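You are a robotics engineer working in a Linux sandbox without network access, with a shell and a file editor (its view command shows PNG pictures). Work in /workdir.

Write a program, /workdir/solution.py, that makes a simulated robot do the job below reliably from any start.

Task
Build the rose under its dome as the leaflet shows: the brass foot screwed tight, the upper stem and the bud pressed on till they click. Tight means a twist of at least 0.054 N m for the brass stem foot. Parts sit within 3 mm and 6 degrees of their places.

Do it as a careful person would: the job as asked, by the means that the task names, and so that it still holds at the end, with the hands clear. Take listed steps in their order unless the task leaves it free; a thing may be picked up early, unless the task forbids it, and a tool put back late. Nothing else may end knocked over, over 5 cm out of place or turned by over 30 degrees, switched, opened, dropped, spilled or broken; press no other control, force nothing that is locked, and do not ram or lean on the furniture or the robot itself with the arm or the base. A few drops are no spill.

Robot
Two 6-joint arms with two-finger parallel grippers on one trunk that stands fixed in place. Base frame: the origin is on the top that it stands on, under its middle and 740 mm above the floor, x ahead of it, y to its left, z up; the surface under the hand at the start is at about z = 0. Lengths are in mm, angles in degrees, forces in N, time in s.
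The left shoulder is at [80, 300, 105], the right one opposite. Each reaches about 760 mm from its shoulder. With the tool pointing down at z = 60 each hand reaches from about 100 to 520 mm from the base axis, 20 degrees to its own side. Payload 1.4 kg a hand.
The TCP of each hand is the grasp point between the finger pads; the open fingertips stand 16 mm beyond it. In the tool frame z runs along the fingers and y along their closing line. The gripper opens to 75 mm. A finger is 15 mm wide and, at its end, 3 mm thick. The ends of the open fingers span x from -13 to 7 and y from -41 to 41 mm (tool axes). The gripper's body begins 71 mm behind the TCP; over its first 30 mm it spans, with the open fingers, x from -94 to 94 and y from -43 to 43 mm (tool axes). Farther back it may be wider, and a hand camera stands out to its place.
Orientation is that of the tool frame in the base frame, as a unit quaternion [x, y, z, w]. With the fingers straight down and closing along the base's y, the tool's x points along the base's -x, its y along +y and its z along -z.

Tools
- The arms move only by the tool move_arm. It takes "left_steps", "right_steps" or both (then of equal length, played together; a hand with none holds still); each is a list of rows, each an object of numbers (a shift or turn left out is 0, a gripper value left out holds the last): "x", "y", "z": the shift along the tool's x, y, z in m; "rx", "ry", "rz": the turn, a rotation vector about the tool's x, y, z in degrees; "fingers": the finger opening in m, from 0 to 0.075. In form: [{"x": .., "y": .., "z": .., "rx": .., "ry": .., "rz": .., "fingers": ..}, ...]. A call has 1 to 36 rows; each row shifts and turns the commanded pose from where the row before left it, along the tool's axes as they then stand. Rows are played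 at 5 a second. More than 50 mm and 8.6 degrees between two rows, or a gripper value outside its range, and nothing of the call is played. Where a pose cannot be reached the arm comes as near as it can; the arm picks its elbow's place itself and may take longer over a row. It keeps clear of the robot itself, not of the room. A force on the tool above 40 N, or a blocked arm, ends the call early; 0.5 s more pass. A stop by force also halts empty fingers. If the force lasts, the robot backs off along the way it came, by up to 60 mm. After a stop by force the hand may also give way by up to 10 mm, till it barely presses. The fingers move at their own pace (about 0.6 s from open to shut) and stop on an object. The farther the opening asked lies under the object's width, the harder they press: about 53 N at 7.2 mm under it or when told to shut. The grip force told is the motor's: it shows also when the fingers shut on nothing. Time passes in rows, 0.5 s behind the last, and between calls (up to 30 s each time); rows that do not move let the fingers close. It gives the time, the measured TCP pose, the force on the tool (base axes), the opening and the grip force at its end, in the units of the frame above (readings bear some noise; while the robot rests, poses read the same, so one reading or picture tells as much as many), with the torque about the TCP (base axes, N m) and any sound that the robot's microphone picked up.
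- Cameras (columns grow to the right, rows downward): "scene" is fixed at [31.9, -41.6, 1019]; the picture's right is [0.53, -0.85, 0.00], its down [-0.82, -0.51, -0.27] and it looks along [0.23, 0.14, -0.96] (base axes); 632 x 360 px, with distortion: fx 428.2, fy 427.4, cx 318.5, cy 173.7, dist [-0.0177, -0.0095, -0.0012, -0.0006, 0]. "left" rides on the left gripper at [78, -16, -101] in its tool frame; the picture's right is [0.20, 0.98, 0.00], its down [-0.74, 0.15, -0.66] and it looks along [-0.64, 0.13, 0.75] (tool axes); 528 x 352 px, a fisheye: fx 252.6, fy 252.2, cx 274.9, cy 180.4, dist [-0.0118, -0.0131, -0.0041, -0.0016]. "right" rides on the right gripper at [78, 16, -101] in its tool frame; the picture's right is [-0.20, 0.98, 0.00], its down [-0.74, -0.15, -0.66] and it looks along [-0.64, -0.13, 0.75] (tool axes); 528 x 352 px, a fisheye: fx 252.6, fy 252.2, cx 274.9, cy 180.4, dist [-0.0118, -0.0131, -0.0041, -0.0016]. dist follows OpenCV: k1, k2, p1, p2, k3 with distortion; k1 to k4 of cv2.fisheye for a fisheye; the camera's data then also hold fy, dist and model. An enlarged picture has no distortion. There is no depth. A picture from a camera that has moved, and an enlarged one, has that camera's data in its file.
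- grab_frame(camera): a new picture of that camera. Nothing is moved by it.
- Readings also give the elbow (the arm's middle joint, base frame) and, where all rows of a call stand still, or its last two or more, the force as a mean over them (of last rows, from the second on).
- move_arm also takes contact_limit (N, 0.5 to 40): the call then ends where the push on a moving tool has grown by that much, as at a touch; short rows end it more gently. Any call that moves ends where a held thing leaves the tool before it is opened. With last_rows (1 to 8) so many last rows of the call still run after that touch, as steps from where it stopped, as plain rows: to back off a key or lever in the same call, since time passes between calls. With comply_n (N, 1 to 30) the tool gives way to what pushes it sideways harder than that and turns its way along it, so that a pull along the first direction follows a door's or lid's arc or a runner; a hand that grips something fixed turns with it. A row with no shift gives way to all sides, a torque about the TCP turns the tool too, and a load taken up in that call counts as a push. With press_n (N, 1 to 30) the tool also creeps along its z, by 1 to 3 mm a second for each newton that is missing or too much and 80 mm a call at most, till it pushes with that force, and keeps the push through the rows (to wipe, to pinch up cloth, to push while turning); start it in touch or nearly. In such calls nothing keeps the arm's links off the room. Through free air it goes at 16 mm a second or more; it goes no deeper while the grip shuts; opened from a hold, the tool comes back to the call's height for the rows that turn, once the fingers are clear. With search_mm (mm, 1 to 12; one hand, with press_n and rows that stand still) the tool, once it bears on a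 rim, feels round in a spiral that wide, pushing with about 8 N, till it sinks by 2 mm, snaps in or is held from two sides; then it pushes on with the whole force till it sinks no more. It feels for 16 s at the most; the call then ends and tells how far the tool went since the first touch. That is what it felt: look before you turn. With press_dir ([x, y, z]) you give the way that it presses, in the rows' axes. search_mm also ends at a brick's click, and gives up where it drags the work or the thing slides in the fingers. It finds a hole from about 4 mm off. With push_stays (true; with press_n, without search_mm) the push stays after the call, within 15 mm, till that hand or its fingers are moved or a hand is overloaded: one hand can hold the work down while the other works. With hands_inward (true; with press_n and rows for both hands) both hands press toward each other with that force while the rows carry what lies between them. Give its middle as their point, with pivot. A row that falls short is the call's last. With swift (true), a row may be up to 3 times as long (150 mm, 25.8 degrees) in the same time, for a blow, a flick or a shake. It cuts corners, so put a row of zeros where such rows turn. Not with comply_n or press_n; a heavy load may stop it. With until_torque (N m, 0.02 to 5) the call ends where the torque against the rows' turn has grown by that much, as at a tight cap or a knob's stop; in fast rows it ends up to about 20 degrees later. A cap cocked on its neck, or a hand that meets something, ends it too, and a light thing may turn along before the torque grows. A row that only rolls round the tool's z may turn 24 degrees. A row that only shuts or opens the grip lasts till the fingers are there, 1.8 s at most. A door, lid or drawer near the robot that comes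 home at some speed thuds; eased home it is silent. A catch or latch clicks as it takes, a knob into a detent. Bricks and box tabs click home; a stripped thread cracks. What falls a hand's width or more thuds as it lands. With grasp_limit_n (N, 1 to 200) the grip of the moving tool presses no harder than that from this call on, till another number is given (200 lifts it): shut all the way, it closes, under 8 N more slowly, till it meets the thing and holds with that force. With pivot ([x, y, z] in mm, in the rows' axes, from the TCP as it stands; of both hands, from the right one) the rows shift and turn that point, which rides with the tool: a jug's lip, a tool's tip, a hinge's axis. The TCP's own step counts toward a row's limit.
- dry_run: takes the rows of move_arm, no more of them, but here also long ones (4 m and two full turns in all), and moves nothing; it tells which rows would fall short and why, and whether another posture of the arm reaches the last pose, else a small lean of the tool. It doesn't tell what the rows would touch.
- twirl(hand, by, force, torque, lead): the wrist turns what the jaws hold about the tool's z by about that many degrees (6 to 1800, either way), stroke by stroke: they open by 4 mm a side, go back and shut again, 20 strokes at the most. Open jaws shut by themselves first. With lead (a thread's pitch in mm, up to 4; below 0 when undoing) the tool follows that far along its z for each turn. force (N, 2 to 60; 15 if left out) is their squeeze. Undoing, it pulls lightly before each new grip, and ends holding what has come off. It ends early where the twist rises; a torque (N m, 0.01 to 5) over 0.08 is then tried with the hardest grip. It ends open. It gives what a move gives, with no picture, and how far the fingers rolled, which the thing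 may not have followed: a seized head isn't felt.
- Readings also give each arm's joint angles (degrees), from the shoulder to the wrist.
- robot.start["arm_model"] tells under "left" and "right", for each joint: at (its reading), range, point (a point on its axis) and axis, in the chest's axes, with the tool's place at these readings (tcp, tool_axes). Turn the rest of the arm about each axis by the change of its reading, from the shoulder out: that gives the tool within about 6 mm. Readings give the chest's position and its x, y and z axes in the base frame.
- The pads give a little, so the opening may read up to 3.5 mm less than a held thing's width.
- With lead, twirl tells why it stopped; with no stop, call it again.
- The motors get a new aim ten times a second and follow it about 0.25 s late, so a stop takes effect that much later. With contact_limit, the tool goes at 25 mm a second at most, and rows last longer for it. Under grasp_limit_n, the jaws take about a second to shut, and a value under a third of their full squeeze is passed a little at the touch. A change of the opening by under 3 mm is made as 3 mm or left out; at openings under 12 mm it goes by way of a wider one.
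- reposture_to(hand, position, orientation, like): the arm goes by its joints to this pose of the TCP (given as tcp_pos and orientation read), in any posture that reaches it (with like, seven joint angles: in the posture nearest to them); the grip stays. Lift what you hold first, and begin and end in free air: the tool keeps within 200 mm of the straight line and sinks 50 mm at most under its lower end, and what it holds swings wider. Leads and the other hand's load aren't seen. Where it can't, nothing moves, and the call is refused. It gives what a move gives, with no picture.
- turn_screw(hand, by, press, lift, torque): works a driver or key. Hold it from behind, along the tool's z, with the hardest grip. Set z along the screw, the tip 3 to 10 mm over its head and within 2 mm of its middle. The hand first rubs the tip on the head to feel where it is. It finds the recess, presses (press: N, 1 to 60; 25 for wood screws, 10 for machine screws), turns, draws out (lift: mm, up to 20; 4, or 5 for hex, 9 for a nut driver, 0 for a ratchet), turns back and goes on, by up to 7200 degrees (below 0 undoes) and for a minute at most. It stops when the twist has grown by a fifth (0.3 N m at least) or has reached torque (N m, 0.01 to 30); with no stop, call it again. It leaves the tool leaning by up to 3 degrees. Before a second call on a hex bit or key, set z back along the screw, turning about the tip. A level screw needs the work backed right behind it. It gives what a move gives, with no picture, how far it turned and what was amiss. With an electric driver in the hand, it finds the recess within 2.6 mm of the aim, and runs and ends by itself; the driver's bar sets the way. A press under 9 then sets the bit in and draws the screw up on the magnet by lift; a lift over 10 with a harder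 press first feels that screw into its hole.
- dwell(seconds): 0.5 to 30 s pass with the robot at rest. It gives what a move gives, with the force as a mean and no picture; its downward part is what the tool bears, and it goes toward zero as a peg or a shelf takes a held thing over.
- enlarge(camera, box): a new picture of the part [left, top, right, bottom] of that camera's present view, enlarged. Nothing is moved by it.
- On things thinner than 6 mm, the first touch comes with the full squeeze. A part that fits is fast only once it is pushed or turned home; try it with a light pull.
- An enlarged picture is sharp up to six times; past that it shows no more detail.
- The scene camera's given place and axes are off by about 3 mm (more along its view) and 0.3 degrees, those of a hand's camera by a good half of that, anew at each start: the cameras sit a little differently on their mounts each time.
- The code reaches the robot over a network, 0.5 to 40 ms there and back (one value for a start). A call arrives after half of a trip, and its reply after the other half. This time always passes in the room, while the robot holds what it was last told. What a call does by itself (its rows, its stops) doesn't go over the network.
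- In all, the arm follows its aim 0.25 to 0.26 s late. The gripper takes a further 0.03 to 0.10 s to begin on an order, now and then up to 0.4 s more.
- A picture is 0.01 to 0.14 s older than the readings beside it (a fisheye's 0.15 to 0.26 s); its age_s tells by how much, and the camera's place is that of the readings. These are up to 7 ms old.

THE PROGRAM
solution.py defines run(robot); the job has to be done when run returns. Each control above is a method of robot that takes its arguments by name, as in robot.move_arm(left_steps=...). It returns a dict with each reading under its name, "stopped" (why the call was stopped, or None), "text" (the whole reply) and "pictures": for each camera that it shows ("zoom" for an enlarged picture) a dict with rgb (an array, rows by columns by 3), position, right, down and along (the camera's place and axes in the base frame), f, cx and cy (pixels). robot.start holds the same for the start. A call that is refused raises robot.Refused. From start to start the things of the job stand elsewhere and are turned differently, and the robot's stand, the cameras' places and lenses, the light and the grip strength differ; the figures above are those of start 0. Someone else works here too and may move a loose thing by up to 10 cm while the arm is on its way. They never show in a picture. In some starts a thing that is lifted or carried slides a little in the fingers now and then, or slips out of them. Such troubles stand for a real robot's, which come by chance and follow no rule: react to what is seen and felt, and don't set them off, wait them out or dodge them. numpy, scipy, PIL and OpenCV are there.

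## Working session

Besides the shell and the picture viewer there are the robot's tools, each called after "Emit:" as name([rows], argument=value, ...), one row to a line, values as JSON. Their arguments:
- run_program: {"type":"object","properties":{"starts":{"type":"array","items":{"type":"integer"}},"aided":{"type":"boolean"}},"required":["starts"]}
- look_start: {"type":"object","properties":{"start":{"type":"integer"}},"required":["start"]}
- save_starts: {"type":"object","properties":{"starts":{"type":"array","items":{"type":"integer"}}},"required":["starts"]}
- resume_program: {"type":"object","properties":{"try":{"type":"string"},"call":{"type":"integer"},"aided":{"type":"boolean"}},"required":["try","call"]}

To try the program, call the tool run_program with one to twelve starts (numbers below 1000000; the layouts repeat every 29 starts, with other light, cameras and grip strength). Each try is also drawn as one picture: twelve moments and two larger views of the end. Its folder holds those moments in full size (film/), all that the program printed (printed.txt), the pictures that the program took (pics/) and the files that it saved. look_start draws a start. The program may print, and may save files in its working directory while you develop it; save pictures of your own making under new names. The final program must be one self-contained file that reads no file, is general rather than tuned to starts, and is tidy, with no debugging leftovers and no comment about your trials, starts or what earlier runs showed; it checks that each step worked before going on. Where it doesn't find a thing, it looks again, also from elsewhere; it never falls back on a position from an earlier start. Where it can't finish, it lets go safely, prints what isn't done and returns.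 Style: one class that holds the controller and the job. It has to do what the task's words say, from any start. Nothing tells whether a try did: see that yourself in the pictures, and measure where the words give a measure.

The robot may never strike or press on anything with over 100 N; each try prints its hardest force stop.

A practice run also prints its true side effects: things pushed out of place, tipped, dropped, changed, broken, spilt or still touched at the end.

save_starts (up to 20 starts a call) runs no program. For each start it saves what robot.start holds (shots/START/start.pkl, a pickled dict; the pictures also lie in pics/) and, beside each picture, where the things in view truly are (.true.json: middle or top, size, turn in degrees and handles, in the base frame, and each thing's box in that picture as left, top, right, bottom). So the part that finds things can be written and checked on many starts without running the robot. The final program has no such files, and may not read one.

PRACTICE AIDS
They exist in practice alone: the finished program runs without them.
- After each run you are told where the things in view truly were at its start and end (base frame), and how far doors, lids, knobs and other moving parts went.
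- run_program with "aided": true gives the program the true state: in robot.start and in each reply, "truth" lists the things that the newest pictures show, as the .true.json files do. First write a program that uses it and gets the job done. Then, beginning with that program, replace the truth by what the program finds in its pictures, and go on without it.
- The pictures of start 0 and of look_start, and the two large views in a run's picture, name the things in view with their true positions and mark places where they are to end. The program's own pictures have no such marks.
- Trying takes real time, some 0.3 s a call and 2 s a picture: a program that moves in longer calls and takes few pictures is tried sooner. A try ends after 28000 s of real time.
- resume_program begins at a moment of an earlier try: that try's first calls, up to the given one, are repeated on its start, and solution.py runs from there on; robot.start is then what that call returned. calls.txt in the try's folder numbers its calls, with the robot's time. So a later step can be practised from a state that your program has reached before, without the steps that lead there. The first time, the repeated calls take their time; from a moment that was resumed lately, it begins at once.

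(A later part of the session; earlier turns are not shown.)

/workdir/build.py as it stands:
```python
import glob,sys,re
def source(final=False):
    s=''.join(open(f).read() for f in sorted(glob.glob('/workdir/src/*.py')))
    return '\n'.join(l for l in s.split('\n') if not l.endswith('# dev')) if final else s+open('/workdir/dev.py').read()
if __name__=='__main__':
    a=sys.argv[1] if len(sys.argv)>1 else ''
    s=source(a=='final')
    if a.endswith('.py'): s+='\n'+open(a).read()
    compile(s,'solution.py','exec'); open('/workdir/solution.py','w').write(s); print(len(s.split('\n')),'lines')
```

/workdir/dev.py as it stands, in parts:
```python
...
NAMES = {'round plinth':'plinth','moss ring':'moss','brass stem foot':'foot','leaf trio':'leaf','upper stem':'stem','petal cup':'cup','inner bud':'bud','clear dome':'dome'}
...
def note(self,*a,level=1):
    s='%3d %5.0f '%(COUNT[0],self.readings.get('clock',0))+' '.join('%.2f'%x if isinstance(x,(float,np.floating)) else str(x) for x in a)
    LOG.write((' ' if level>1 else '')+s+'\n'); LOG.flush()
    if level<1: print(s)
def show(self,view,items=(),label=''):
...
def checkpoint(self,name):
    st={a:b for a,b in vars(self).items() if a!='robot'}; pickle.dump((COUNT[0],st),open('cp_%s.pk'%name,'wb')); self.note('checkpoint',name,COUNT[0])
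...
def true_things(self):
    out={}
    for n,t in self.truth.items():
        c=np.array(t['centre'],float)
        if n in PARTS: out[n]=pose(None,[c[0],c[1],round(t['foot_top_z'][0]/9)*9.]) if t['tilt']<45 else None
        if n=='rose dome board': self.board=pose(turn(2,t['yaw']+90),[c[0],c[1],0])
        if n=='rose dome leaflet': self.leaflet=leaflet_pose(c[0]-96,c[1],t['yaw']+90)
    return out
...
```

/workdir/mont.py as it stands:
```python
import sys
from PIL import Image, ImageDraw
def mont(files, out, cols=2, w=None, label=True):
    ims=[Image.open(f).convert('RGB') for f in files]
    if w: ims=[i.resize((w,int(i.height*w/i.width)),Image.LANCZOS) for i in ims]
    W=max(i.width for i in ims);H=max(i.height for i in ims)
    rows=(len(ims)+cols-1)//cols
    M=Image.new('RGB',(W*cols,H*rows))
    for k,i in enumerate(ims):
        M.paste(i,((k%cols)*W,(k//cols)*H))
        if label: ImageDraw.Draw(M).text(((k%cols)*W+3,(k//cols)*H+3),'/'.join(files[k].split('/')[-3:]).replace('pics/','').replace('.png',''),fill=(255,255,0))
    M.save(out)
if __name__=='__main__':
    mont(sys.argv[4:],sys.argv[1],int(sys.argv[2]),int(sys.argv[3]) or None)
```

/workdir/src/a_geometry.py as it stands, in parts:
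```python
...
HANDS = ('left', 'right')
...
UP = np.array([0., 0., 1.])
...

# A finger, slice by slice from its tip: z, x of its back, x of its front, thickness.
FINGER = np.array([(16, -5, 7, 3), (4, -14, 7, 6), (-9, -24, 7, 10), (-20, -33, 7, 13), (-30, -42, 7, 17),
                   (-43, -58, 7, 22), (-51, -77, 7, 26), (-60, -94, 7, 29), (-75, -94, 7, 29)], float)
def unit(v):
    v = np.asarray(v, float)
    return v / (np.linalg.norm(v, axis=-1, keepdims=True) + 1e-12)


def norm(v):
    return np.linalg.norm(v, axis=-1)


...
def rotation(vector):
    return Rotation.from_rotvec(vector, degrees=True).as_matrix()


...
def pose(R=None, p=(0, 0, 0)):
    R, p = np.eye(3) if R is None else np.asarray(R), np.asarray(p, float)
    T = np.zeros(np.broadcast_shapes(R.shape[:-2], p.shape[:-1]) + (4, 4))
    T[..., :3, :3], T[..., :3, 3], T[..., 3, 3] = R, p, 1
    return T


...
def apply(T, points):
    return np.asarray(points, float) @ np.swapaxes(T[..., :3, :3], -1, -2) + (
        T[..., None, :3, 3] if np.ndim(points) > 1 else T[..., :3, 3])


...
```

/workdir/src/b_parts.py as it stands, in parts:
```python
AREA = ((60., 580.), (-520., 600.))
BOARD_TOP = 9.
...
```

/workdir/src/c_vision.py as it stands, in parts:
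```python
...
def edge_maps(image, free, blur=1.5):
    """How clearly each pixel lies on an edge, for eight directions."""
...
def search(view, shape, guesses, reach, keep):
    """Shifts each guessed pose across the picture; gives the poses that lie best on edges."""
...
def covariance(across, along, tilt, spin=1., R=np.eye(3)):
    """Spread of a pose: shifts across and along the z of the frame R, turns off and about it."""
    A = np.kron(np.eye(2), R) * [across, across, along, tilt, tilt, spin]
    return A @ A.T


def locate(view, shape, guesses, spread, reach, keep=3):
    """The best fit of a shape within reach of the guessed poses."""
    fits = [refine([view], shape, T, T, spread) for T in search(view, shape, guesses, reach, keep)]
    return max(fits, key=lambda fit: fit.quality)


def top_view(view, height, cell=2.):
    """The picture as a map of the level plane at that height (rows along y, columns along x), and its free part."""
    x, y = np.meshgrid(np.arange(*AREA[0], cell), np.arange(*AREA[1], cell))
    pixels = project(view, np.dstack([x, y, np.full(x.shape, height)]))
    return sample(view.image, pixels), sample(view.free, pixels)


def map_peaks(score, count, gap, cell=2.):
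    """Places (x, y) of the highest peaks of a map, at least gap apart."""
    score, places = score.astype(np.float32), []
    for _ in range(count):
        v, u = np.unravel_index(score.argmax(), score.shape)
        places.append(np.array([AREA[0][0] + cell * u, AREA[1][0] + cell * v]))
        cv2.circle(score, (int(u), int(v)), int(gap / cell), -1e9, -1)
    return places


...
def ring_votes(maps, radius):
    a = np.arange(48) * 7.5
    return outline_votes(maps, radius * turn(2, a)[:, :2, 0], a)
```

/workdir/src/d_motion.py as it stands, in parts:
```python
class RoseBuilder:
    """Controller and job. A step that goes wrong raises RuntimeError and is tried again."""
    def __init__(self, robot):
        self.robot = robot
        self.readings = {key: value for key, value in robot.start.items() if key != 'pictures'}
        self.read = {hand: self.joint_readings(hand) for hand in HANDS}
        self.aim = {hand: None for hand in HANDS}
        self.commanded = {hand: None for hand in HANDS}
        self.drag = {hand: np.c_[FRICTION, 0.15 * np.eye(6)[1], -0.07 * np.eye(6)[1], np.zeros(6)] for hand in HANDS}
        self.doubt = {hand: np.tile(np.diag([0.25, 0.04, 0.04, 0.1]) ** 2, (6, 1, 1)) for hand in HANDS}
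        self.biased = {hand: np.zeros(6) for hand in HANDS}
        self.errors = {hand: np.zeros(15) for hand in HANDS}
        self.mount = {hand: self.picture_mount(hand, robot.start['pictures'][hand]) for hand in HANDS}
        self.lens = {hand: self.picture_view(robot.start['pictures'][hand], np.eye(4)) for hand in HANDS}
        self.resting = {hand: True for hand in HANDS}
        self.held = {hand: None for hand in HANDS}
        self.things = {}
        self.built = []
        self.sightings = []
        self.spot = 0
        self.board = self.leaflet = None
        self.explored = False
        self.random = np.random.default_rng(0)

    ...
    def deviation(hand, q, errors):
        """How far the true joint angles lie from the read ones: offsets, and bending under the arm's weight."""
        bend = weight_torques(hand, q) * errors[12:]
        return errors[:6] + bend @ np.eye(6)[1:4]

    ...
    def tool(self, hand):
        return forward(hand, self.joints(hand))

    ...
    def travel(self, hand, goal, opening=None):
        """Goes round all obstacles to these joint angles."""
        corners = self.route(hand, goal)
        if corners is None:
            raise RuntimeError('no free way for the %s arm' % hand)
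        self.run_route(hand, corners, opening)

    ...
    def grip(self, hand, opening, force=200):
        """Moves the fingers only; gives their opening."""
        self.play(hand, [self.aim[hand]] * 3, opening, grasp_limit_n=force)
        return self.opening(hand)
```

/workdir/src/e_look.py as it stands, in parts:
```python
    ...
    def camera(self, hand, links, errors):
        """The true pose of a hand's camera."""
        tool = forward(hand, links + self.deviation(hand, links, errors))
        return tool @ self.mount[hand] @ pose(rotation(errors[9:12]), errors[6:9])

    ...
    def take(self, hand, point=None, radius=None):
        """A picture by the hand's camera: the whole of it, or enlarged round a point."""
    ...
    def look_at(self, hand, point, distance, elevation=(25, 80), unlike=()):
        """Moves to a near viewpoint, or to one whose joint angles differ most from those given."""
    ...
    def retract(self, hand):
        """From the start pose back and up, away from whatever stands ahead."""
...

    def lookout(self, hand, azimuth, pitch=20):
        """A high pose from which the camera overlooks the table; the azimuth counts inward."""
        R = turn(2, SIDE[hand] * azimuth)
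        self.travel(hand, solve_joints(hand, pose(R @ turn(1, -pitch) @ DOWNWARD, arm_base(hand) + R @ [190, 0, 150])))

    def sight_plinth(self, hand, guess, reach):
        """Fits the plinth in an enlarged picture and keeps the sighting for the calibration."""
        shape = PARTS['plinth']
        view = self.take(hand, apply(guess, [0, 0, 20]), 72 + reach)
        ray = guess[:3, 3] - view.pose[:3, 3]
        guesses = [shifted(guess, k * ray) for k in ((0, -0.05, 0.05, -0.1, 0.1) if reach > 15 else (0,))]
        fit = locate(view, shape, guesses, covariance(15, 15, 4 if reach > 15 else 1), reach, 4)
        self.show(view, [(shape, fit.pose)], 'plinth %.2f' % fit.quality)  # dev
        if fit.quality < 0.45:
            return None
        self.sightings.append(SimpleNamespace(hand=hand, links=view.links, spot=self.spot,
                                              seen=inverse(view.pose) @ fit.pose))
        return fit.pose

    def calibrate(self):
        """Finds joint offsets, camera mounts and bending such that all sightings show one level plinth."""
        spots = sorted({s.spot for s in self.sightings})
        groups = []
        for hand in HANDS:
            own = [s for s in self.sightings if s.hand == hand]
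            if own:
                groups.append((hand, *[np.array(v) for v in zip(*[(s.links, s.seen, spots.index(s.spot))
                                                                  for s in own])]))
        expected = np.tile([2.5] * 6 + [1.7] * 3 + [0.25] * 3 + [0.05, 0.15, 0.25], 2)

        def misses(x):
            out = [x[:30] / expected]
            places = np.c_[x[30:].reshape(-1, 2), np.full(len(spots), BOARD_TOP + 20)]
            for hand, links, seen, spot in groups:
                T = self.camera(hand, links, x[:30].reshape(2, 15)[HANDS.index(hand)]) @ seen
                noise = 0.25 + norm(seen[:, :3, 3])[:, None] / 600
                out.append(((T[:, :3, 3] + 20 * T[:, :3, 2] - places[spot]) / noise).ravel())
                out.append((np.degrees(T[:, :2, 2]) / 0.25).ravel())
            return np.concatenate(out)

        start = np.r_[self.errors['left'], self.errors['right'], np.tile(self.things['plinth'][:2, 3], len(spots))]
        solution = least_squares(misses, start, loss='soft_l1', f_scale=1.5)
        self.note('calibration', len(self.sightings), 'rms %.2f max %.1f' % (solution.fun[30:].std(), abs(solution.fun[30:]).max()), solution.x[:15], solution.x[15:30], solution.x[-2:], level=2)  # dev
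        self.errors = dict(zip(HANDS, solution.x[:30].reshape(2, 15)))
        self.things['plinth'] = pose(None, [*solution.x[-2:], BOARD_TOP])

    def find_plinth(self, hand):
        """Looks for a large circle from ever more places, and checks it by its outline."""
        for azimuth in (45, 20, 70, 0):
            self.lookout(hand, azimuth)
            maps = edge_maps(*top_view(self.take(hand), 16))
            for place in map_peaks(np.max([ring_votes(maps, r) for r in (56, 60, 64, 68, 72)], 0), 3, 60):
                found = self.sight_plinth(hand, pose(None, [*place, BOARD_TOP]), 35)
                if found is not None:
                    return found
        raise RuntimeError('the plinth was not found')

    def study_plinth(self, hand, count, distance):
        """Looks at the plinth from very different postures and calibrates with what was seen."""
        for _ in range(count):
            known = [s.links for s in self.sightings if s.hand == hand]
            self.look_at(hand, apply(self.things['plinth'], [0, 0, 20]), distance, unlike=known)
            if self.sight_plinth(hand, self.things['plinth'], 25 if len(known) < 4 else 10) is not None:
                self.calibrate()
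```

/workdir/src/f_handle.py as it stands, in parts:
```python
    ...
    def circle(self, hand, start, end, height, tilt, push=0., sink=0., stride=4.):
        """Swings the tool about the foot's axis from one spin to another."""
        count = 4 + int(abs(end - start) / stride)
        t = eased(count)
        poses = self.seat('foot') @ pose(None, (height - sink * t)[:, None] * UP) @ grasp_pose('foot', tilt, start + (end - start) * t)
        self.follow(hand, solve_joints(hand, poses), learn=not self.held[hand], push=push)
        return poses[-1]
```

View /workdir/tmp/m1.png

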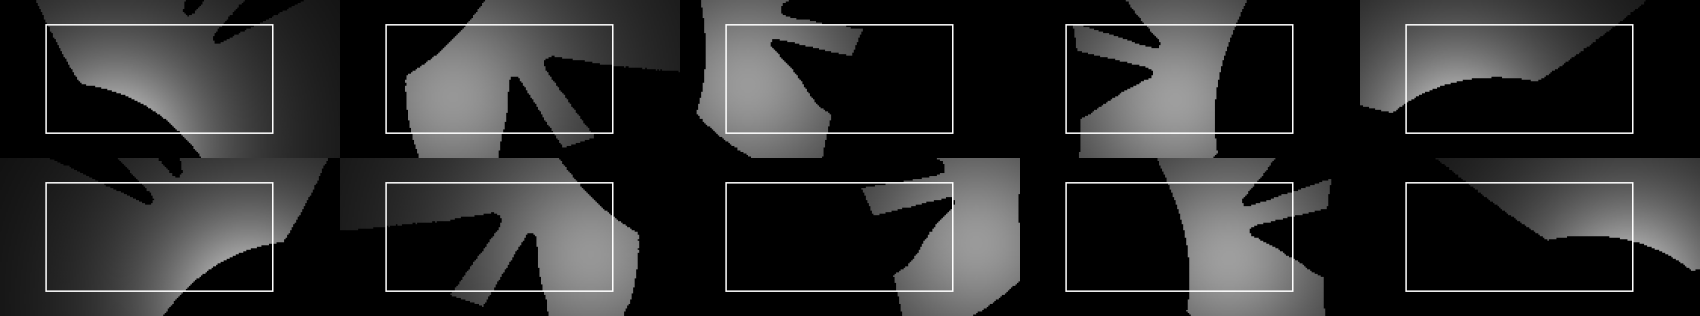

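```bash
cd /workdir; python - <<'E'
import re
s=open('src/e_look.py').read()
a=s.index('    def lookout('); b=s.index('    def sight_plinth(')
s=s[:a]+'''    def lookout(self, hand, q=HOME):
        """Goes to one of the high postures from which the camera overlooks the table."""
        self.travel(hand, q + self.deviation(hand, q, self.errors[hand]))

    def glance(self, hand):
        """Takes a wide picture and keeps it for the search."""
        self.glances.append(self.take(hand))
        return self.glances[-1]

'''+s[b:]
a=s.index('    def find_plinth('); b=s.index('    def study_plinth(')
s=s[:a]+'''    def overlook(self, hand):
        """Goes the round of the lookouts, and sights the plinth from each that shows a large circle."""
        for q in LOOKOUTS:
            self.lookout(hand, q)
            maps = edge_maps(*top_view(self.glance(hand), 16))
            votes = np.max([ring_votes(maps, r) for r in (56, 60, 64, 68, 72)], 0)
            for place, strength in map_peaks(votes, 2, 60):
                self.note('ring', place, strength)  # dev
                known = self.things.get('plinth')
                if strength > 0.2 and (known is None or norm(place - known[:2, 3]) < 80):
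                    found = self.sight_plinth(hand, pose(None, [*place, BOARD_TOP]), 35)
                    if found is not None:
                        self.things['plinth'] = found
                        self.calibrate()
                        break

'''+s[b:]
s=s.replace('''        self.things['plinth'] = pose(None, [*solution.x[-2:], BOARD_TOP])
''','''        self.things['plinth'] = pose(None, [*solution.x[-2:], BOARD_TOP])
        for view in self.glances:
            view.pose = self.camera(view.hand, view.links, self.errors[view.hand])
''')
open('src/e_look.py','w').write(s)
s=open('src/c_vision.py').read()
s=s.replace('''"""Places (x, y) of the highest peaks of a map, at least gap apart."""''','''"""Places (x, y) and heights of the highest peaks of a map, at least gap apart."""''')
s=s.replace("places.append(np.array([AREA[0][0] + cell * u, AREA[1][0] + cell * v]))","places.append((np.array([AREA[0][0] + cell * u, AREA[1][0] + cell * v]), score[v, u]))")
open('src/c_vision.py','w').write(s)
s=open('src/d_motion.py').read()
s=s.replace("        self.sightings = []\n","        self.sightings = []\n        self.glances = []\n")
open('src/d_motion.py','w').write(s)
s=open('src/a_geometry.py').read()
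s=s.replace('''
# A finger, slice''','''
# High postures from which a hand's camera overlooks the table.
HOME = np.array([0, -20, 90, 83, 90, 0.])
LOOKOUTS = np.array([(15, -10, 85, 83, 115, -90), (60, -20, 90, 83, 115, -90), (45, -20, 90, 83, 90, 0),
                     (20, -10, 85, 83, 75, 90)], float)

# A finger, slice''')
open('src/a_geometry.py','w').write(s)
E
cat > x11.py <<'E'
def run(robot):
    b=RoseBuilder(robot); b.truth={NAMES.get(t['name'],t['name']):t for t in robot.start['truth']}; tags={}
    try:
        for h in HANDS: b.retract(h)
        for h in HANDS:
            b.overlook(h); b.study_plinth(h,2,(280,380)); b.lookout(h); b.glance(h)
        b.note(len(b.sightings),b.things['plinth'][:3,3], b.truth['plinth']['centre'],level=0); b.checkpoint('far')
        tt=b.true_things(); tt.pop('plinth')
        for n,T in tt.items():
            b.things[n]=T if T is not None else pose(None,np.array(b.truth[n]['centre'])-[0,0,20])
        b.explored=True
        for h in HANDS:
            b.study_plinth(h,3,(160,230))
            for n in tt:
                c=np.array(b.truth[n]['centre'],float)
                if (c[1]>0)==(h=='left'):
                    b.look_at(h,c,(280,340) if n=='dome' else (170,230),(20,50) if n=='dome' else (50,85)); b.take(h,c,130 if n=='dome' else 60); tags[COUNT[0]]=n
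            b.lookout(h)
        b.note(b.things['plinth'][:3,3], b.truth['plinth']['centre'],level=0)
        b.checkpoint('cal')
    except Exception: traceback.print_exc(file=sys.stdout)
    pickle.dump(tags,open('tags.pk','wb'))
E
python build.py x11.py
```

```text
1355 lines
```

Emit:
run_program(starts=[30,34], aided=true)

```text
start 30: the program ran to its end; ended at 250 s after 81 calls; force stops 0; side effects: none; picture: runs/038_start30/film.png
truly, at the start (base frame, mm): round plinth middle [310.0, -64.0, 32.0], turned -93.0 degrees; moss ring middle [302.0, 46.0, 15.0], turned 77.0 degrees; leaf trio middle [275.0, 237.0, 16.0], turned 135.0 degrees; petal cup middle [403.0, 82.0, 23.0], turned 143.0 degrees; clear dome middle [405.0, -204.0, 100.0], turned -93.0 degrees; brass stem foot middle [268.0, -148.0, 16.0], turned 163.0 degrees; upper stem middle [171.0, -264.0, 8.0], turned -102.0 degrees; inner bud middle [377.0, 316.0, 20.0], turned -95.0 degrees; rose dome board middle [340.0, -66.0, 9.0], turned -93.0 degrees; kraft stock box middle [688.0, 304.0, 23.0], turned -88.0 degrees; kraft stock box middle [688.0, 396.0, 23.0], turned -94.0 degrees; rose dome leaflet middle [610.0, 3.0, 133.0], turned -89.0 degrees; kraft stock box middle [688.0, 488.0, 23.0], turned -87.0 degrees
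truly, at the end (base frame, mm): round plinth middle [310.0, -64.0, 32.0], turned -93.0 degrees; moss ring middle [302.0, 46.0, 15.0], turned 77.0 degrees; leaf trio middle [275.0, 237.0, 16.0], turned 135.0 degrees; petal cup middle [403.0, 82.0, 23.0], turned 143.0 degrees; clear dome middle [405.0, -204.0, 100.0], turned -93.0 degrees; brass stem foot middle [268.0, -148.0, 16.0], turned 163.0 degrees; upper stem middle [171.0, -264.0, 8.0], turned -102.0 degrees; inner bud middle [377.0, 316.0, 20.0], turned -95.0 degrees; rose dome board middle [340.0, -66.0, 9.0], turned -93.0 degrees
 47   134 8 [302.83 -58.72   9.  ] [310.0, -64.0, 32.0]
 81   250 [301.5  -58.24   9.  ] [310.0, -64.0, 32.0]

start 34: the program ran to its end; ended at 232 s after 76 calls; force stops 0; side effects: none; picture: runs/038_start34/film.png
truly, at the start (base frame, mm): round plinth middle [295.0, -66.0, 32.0], turned -87.0 degrees; moss ring middle [263.0, 60.0, 15.0], turned -51.0 degrees; leaf trio middle [256.0, 160.0, 16.0], turned -67.0 degrees; petal cup middle [388.0, 85.0, 23.0], turned -134.0 degrees; clear dome middle [402.0, -194.0, 100.0], turned -88.0 degrees; brass stem foot middle [397.0, -87.0, 16.0], turned 63.0 degrees; upper stem middle [177.0, 9.0, 10.0], turned 135.0 degrees; inner bud middle [350.0, 223.0, 29.0], turned -33.0 degrees; rose dome board middle [324.0, -65.0, 9.0], turned -87.0 degrees; kraft stock box middle [688.0, 304.0, 23.0], turned -88.0 degrees; kraft stock box middle [688.0, 396.0, 23.0], turned -94.0 degrees; rose dome leaflet middle [606.0, -45.0, 133.0], turned -92.0 degrees; kraft stock box middle [688.0, 488.0, 23.0], turned -87.0 degrees; wreath board middle [475.0, 495.0, -250.0], turned -90.0 degrees
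truly, at the end (base frame, mm): round plinth middle [295.0, -66.0, 32.0], turned -87.0 degrees; moss ring middle [263.0, 60.0, 15.0], turned -51.0 degrees; leaf trio middle [256.0, 160.0, 16.0], turned -67.0 degrees; petal cup middle [388.0, 85.0, 23.0], turned -134.0 degrees; clear dome middle [402.0, -194.0, 100.0], turned -88.0 degrees; brass stem foot middle [397.0, -87.0, 16.0], turned 63.0 degrees; upper stem middle [177.0, 9.0, 10.0], turned 135.0 degrees; inner bud middle [350.0, 223.0, 29.0], turned -33.0 degrees; rose dome board middle [324.0, -65.0, 9.0], turned -87.0 degrees
 42   118 10 [293.41 -70.42   9.  ] [295.0, -66.0, 32.0]
 76   232 [291.74 -69.03   9.  ] [295.0, -66.0, 32.0]
```

```bash
cd /workdir; grep -v TEXT runs/038_start30/dev.log | cut -c1-260; grep -v TEXT runs/038_start34/dev.log | cut -c1-260 | tail -8; python mont.py tmp/m1.png 6 320 runs/038_start30/v*.jpg
```

```text
  8    20 ring [420.  38.] 0.20
  8    20 ring [108. 276.] 0.18
 10    25 ring [ 438. -322.] 0.28
 11    25 ring [438.  24.] 0.24
 14    33 ring [ 376. -172.] 0.47
 15    33 ring [510.  24.] 0.35
 18    41 ring [470.  92.] 0.27
 19    41 ring [342. -86.] 0.24
  20    41 calibration 1 rms 0.10 max 0.2 [ 0.    1.19  0.72  5.31 -0.27  0.95 -0.05  0.11 -0.25 -0.02  0.03  0.02  0.    0.01  0.02] [ 0.  0.  0. -0.  0. -0. -0.  0.  0. -0.  0.  0.  0.  0.  0.] [290.73 -66.66]
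  23    54 calibration 2 rms 0.48 max 1.3 [-0.01  1.41  1.09  5.01 -1.17 -0.01 -0.49 -0.27 -0.49 -0.33 -0.14 -0.09  0.01  0.02  0.02] [-0.  0.  0.  0. -0. -0.  0. -0. -0.  0. -0. -0. -0. -0.  0.] [286.86 -70.19]
  26    67 calibration 3 rms 0.91 max 2.0 [ 0.05  0.94  1.32  5.   -1.29  0.6  -0.04  0.95 -0.13 -0.35 -0.07 -0.07  0.03  0.06  0.29] [ 0.  0.  0.  0.  0.  0.  0.  0. -0.  0.  0.  0.  0.  0. -0.] [285.16 -69.82]
 30    82 ring [ 250. -304.] 0.21
 30    82 ring [ 406. -322.] 0.18
 32    87 ring [306. -58.] 0.47
  33    87 calibration 4 rms 0.80 max 1.9 [-2.7   0.98  1.28  5.   -1.28  0.58 -0.02  0.89 -0.08 -0.35 -0.07 -0.07  0.03  0.06  0.3 ] [ 3.1  -0.2   0.03  0.59  2.48 -2.66  0.04  0.21 -0.01  0.02  0.01 -0.02 -0.    0.    0.  ] [302.81 -58.78]
 35    95 ring [300. -64.] 0.72
  36    95 calibration 5 rms 0.73 max 1.9 [-2.56  0.97  1.28  5.   -1.28  0.58 -0.02  0.89 -0.08 -0.35 -0.07 -0.07  0.03  0.06  0.3 ] [ 2.88 -0.66  0.2   0.57  2.2  -3.37 -0.    0.38  0.14 -0.   -0.03 -0.06 -0.    0.    0.  ] [301.92 -59.37]
 38   103 ring [296. -62.] 0.62
  39   103 calibration 6 rms 0.76 max 1.9 [-3.01  0.96  1.29  5.   -1.28  0.58 -0.02  0.9  -0.08 -0.35 -0.07 -0.07  0.03  0.06  0.3 ] [ 2.49  0.39 -0.28  0.08  2.1  -3.41  1.18 -0.03 -1.37  0.02  0.01 -0.1  -0.01 -0.02  0.05] [304.69 -57.44]
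  41   111 calibration 7 rms 0.76 max 1.9 [-2.75  0.97  1.29  5.   -1.28  0.58 -0.02  0.9  -0.08 -0.35 -0.07 -0.07  0.03  0.06  0.3 ] [ 2.37 -0.04  0.01 -0.09  1.99 -3.55  1.02  0.35 -2.4  -0.07 -0.03 -0.13 -0.02  0.04  0.12] [303.06 -58.55]
  44   124 calibration 8 rms 0.73 max 1.9 [-2.71  0.97  1.28  5.   -1.28  0.58 -0.02  0.9  -0.08 -0.35 -0.07 -0.07  0.03  0.06  0.3 ] [ 2.49 -0.02 -0.15  0.03  2.08 -3.3   1.15  0.29 -2.13 -0.1  -0.01 -0.11 -0.04  0.07  0.16] [302.83 -58.72]
 47   134 8 [302.83 -58.72   9.  ] [310.0, -64.0, 32.0]
 47   134 checkpoint far 47
  50   144 calibration 9 rms 0.99 max 3.1 [-2.71  1.28  0.22  6.38 -1.35  1.08  0.44 -0.52  5.13 -0.27 -0.22 -0.25 -0.   -0.01  0.58] [ 2.8  -0.02 -0.15  0.03  2.08 -3.3   1.15  0.29 -2.12 -0.1  -0.01 -0.11 -0.04  0.07  0.16] [301.51 -57.4 ]
  53   159 calibration 10 rms 1.15 max 3.7 [-3.    1.7   0.1   6.2  -1.42  0.72  0.81 -0.67  2.89 -0.32 -0.12 -0.18 -0.02  0.02  0.33] [ 2.69 -0.03 -0.15  0.03  2.08 -3.3   1.15  0.3  -2.13 -0.1  -0.01 -0.11 -0.04  0.06  0.16] [301.96 -57.87]
  56   171 calibration 11 rms 1.27 max 4.3 [-3.09  2.28 -0.49  6.46 -1.49  0.5  -0.24  0.25  3.23 -0.3  -0.09 -0.08 -0.07  0.05  0.28] [ 2.68 -0.03 -0.15  0.03  2.08 -3.3   1.15  0.3  -2.14 -0.1  -0.01 -0.11 -0.04  0.06  0.16] [302.   -57.91]
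  68   206 calibration 12 rms 1.24 max 4.3 [-3.06  2.28 -0.49  6.46 -1.49  0.5  -0.24  0.25  3.23 -0.3  -0.09 -0.08 -0.07  0.05  0.28] [ 2.68 -0.07 -0.35  0.3   2.08 -3.29  1.02 -0.35 -1.35 -0.1   0.02 -0.08 -0.04  0.07  0.07] [301.84 -58.01]
  71   217 calibration 13 rms 1.21 max 4.3 [-3.02  2.28 -0.49  6.46 -1.49  0.5  -0.24  0.25  3.23 -0.3  -0.09 -0.08 -0.07  0.05  0.28] [ 2.62 -0.11 -0.37  0.25  2.02 -3.31  1.55 -0.55 -1.41 -0.13  0.   -0.12 -0.02  0.08  0.18] [301.55 -58.2 ]
  73   224 calibration 14 rms 1.18 max 4.3 [-3.01  2.28 -0.49  6.46 -1.49  0.5  -0.24  0.25  3.23 -0.3  -0.09 -0.08 -0.07  0.05  0.28] [ 2.61 -0.02 -0.66  0.28  2.05 -3.21  1.64 -0.45 -1.65 -0.13  0.02 -0.11 -0.02  0.13  0.16] [301.5  -58.24]
 81   250 [301.5  -58.24   9.  ] [310.0, -64.0, 32.0]
 81   250 checkpoint cal 81
  45   128 calibration 11 rms 0.79 max 2.5 [ 1.35 -0.06 -0.77 -1.07  1.43 -1.55 -0.08  0.76 -2.45 -0.02 -0.14 -0.09  0.04  0.12  0.36] [ 0.07  0.23 -0.11  0.84  1.3  -2.83 -0.75  0.71 -0.61 -0.13 -0.11 -0.08 -0.02  0.03 -0.05] [292.6 -69.6]
  48   142 calibration 12 rms 0.85 max 2.5 [ 1.3  -0.19 -0.16 -1.26  1.38 -1.5  -0.89  0.7  -3.01 -0.05 -0.11 -0.02  0.06  0.04  0.45] [ 0.14  0.23 -0.11  0.84  1.3  -2.83 -0.75  0.71 -0.61 -0.13 -0.11 -0.08 -0.02  0.03 -0.05] [292.32 -69.31]
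  51   153 calibration 13 rms 0.82 max 2.5 [ 1.37 -0.34 -0.11 -1.26  1.44 -1.36 -1.18  0.63 -2.88 -0.05 -0.09  0.01  0.06  0.04  0.56] [ 0.23  0.23 -0.12  0.84  1.3  -2.83 -0.76  0.71 -0.61 -0.13 -0.11 -0.08 -0.02  0.03 -0.05] [291.93 -68.92]
  65   190 calibration 14 rms 0.85 max 2.8 [ 1.4  -0.34 -0.1  -1.26  1.44 -1.36 -1.18  0.63 -2.88 -0.05 -0.09  0.01  0.06  0.04  0.56] [ 0.18  0.05 -0.21  0.85  1.29 -2.79 -0.95  1.22 -0.22 -0.05 -0.07 -0.03 -0.02  0.08 -0.1 ] [291.7  -69.06]
  68   205 calibration 15 rms 0.88 max 2.5 [ 1.38 -0.34 -0.11 -1.26  1.44 -1.36 -1.18  0.63 -2.88 -0.05 -0.09  0.01  0.06  0.04  0.56] [ 0.31  0.04 -0.53  0.88  1.44 -2.49 -0.23  1.24 -0.14 -0.05 -0.03 -0.04 -0.03  0.16 -0.15] [291.84 -68.97]
  70   212 calibration 16 rms 0.91 max 2.8 [ 1.4  -0.34 -0.11 -1.26  1.44 -1.36 -1.18  0.63 -2.88 -0.05 -0.09  0.01  0.06  0.04  0.56] [ 0.24  0.02 -0.44  0.84  1.37 -2.53  0.2   1.09  0.07 -0.06 -0.07 -0.1  -0.02  0.14 -0.02] [291.74 -69.03]
 76   232 [291.74 -69.03   9.  ] [295.0, -66.0, 32.0]
 76   232 checkpoint cal 76
```

View /workdir/tmp/m1.png

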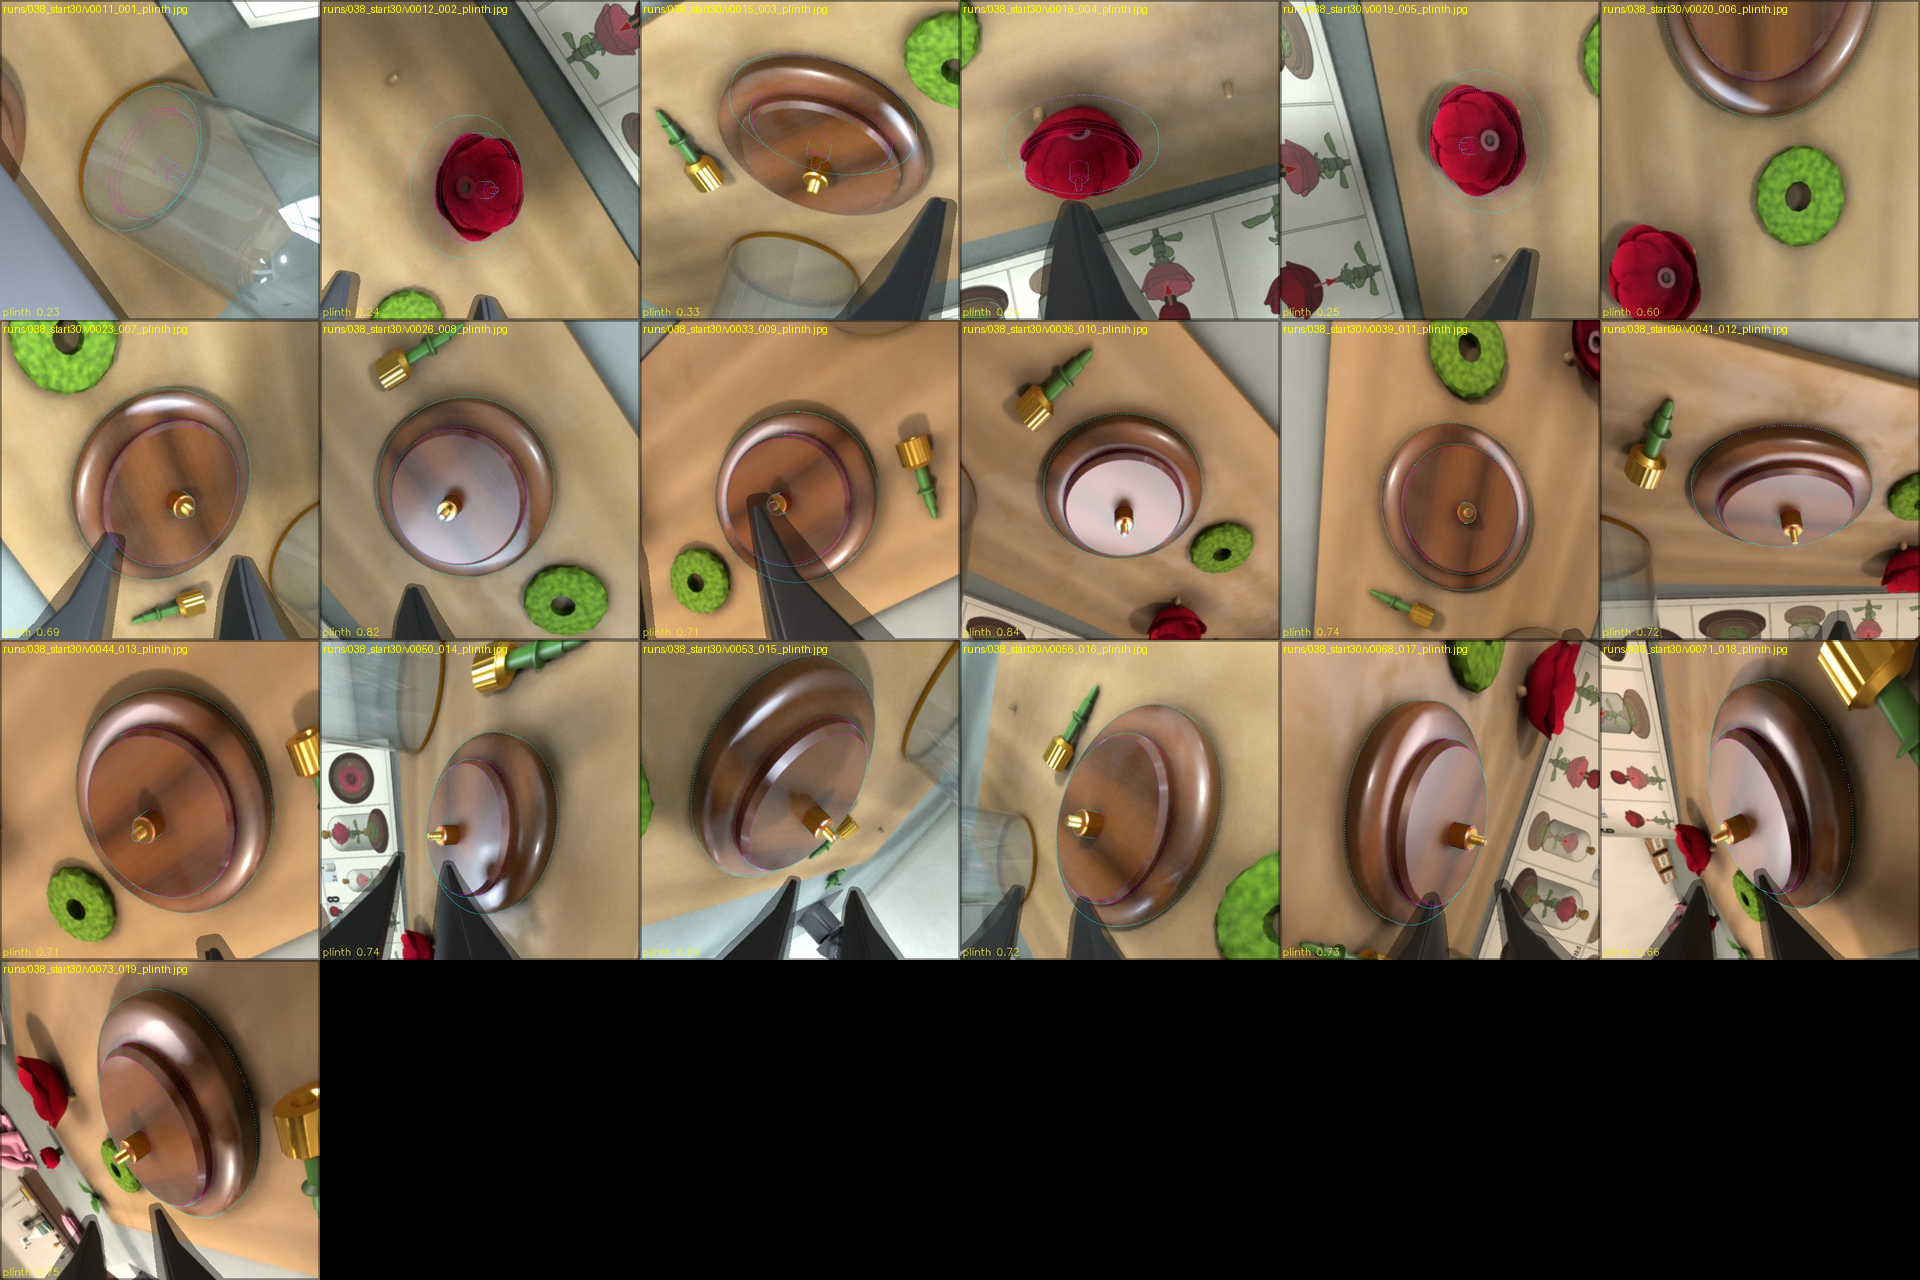

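```bash
cd /workdir; python - <<'E'
s=open('src/e_look.py').read()
a=s.index("        view = self.take(hand, apply(guess, [0, 0, 20]), 72 + reach)"); b=s.index("        self.show(view, [(shape, fit.pose)], 'plinth")
s=s[:a]+'''        view = self.take(hand, apply(guess, [0, 0, 20]), 72 + reach)
        eye, ray = view.pose[:3, 3], guess[:3, 3] - view.pose[:3, 3]
        guesses = []
        for slip in (0, -2.5, 2.5, -5, 5, -7.5, 7.5) if reach > 15 else (0,):
            R = rotation(slip * unit(np.cross(ray, UP)))
            guesses.append(pose(R.T, eye + ray * ray[2] / min((R @ ray)[2], ray[2] / 2)))
        fit = locate(view, shape, guesses, covariance(15, 15, 4 if reach > 15 else 1), reach, 4)
'''+s[b:]
s=s.replace("if strength > 0.2 and (known is None or norm(place - known[:2, 3]) < 80):","if strength > 0.3 and (known is None or norm(place - known[:2, 3]) < 110):")
s=s.replace("for r in (56, 60, 64, 68, 72)]","for r in range(52, 77, 4)]")
open('src/e_look.py','w').write(s)
s=open('x11.py').read()
s=s.replace("b.overlook(h); b.study_plinth(h,2,(280,380)); b.lookout(h); b.glance(h)","""b.lookout(h)
            for w in (75,10):
                b.grip(h,w); b.take(h,apply(b.tool(h),[0,0,4]),52); tags[COUNT[0]]='finger%d'%w
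            b.grip(h,30); b.overlook(h); b.study_plinth(h,2,(280,380)); b.lookout(h); b.glance(h)""")
open('x11.py','w').write(s)
E
python build.py x11.py
```

```text
1361 lines
```

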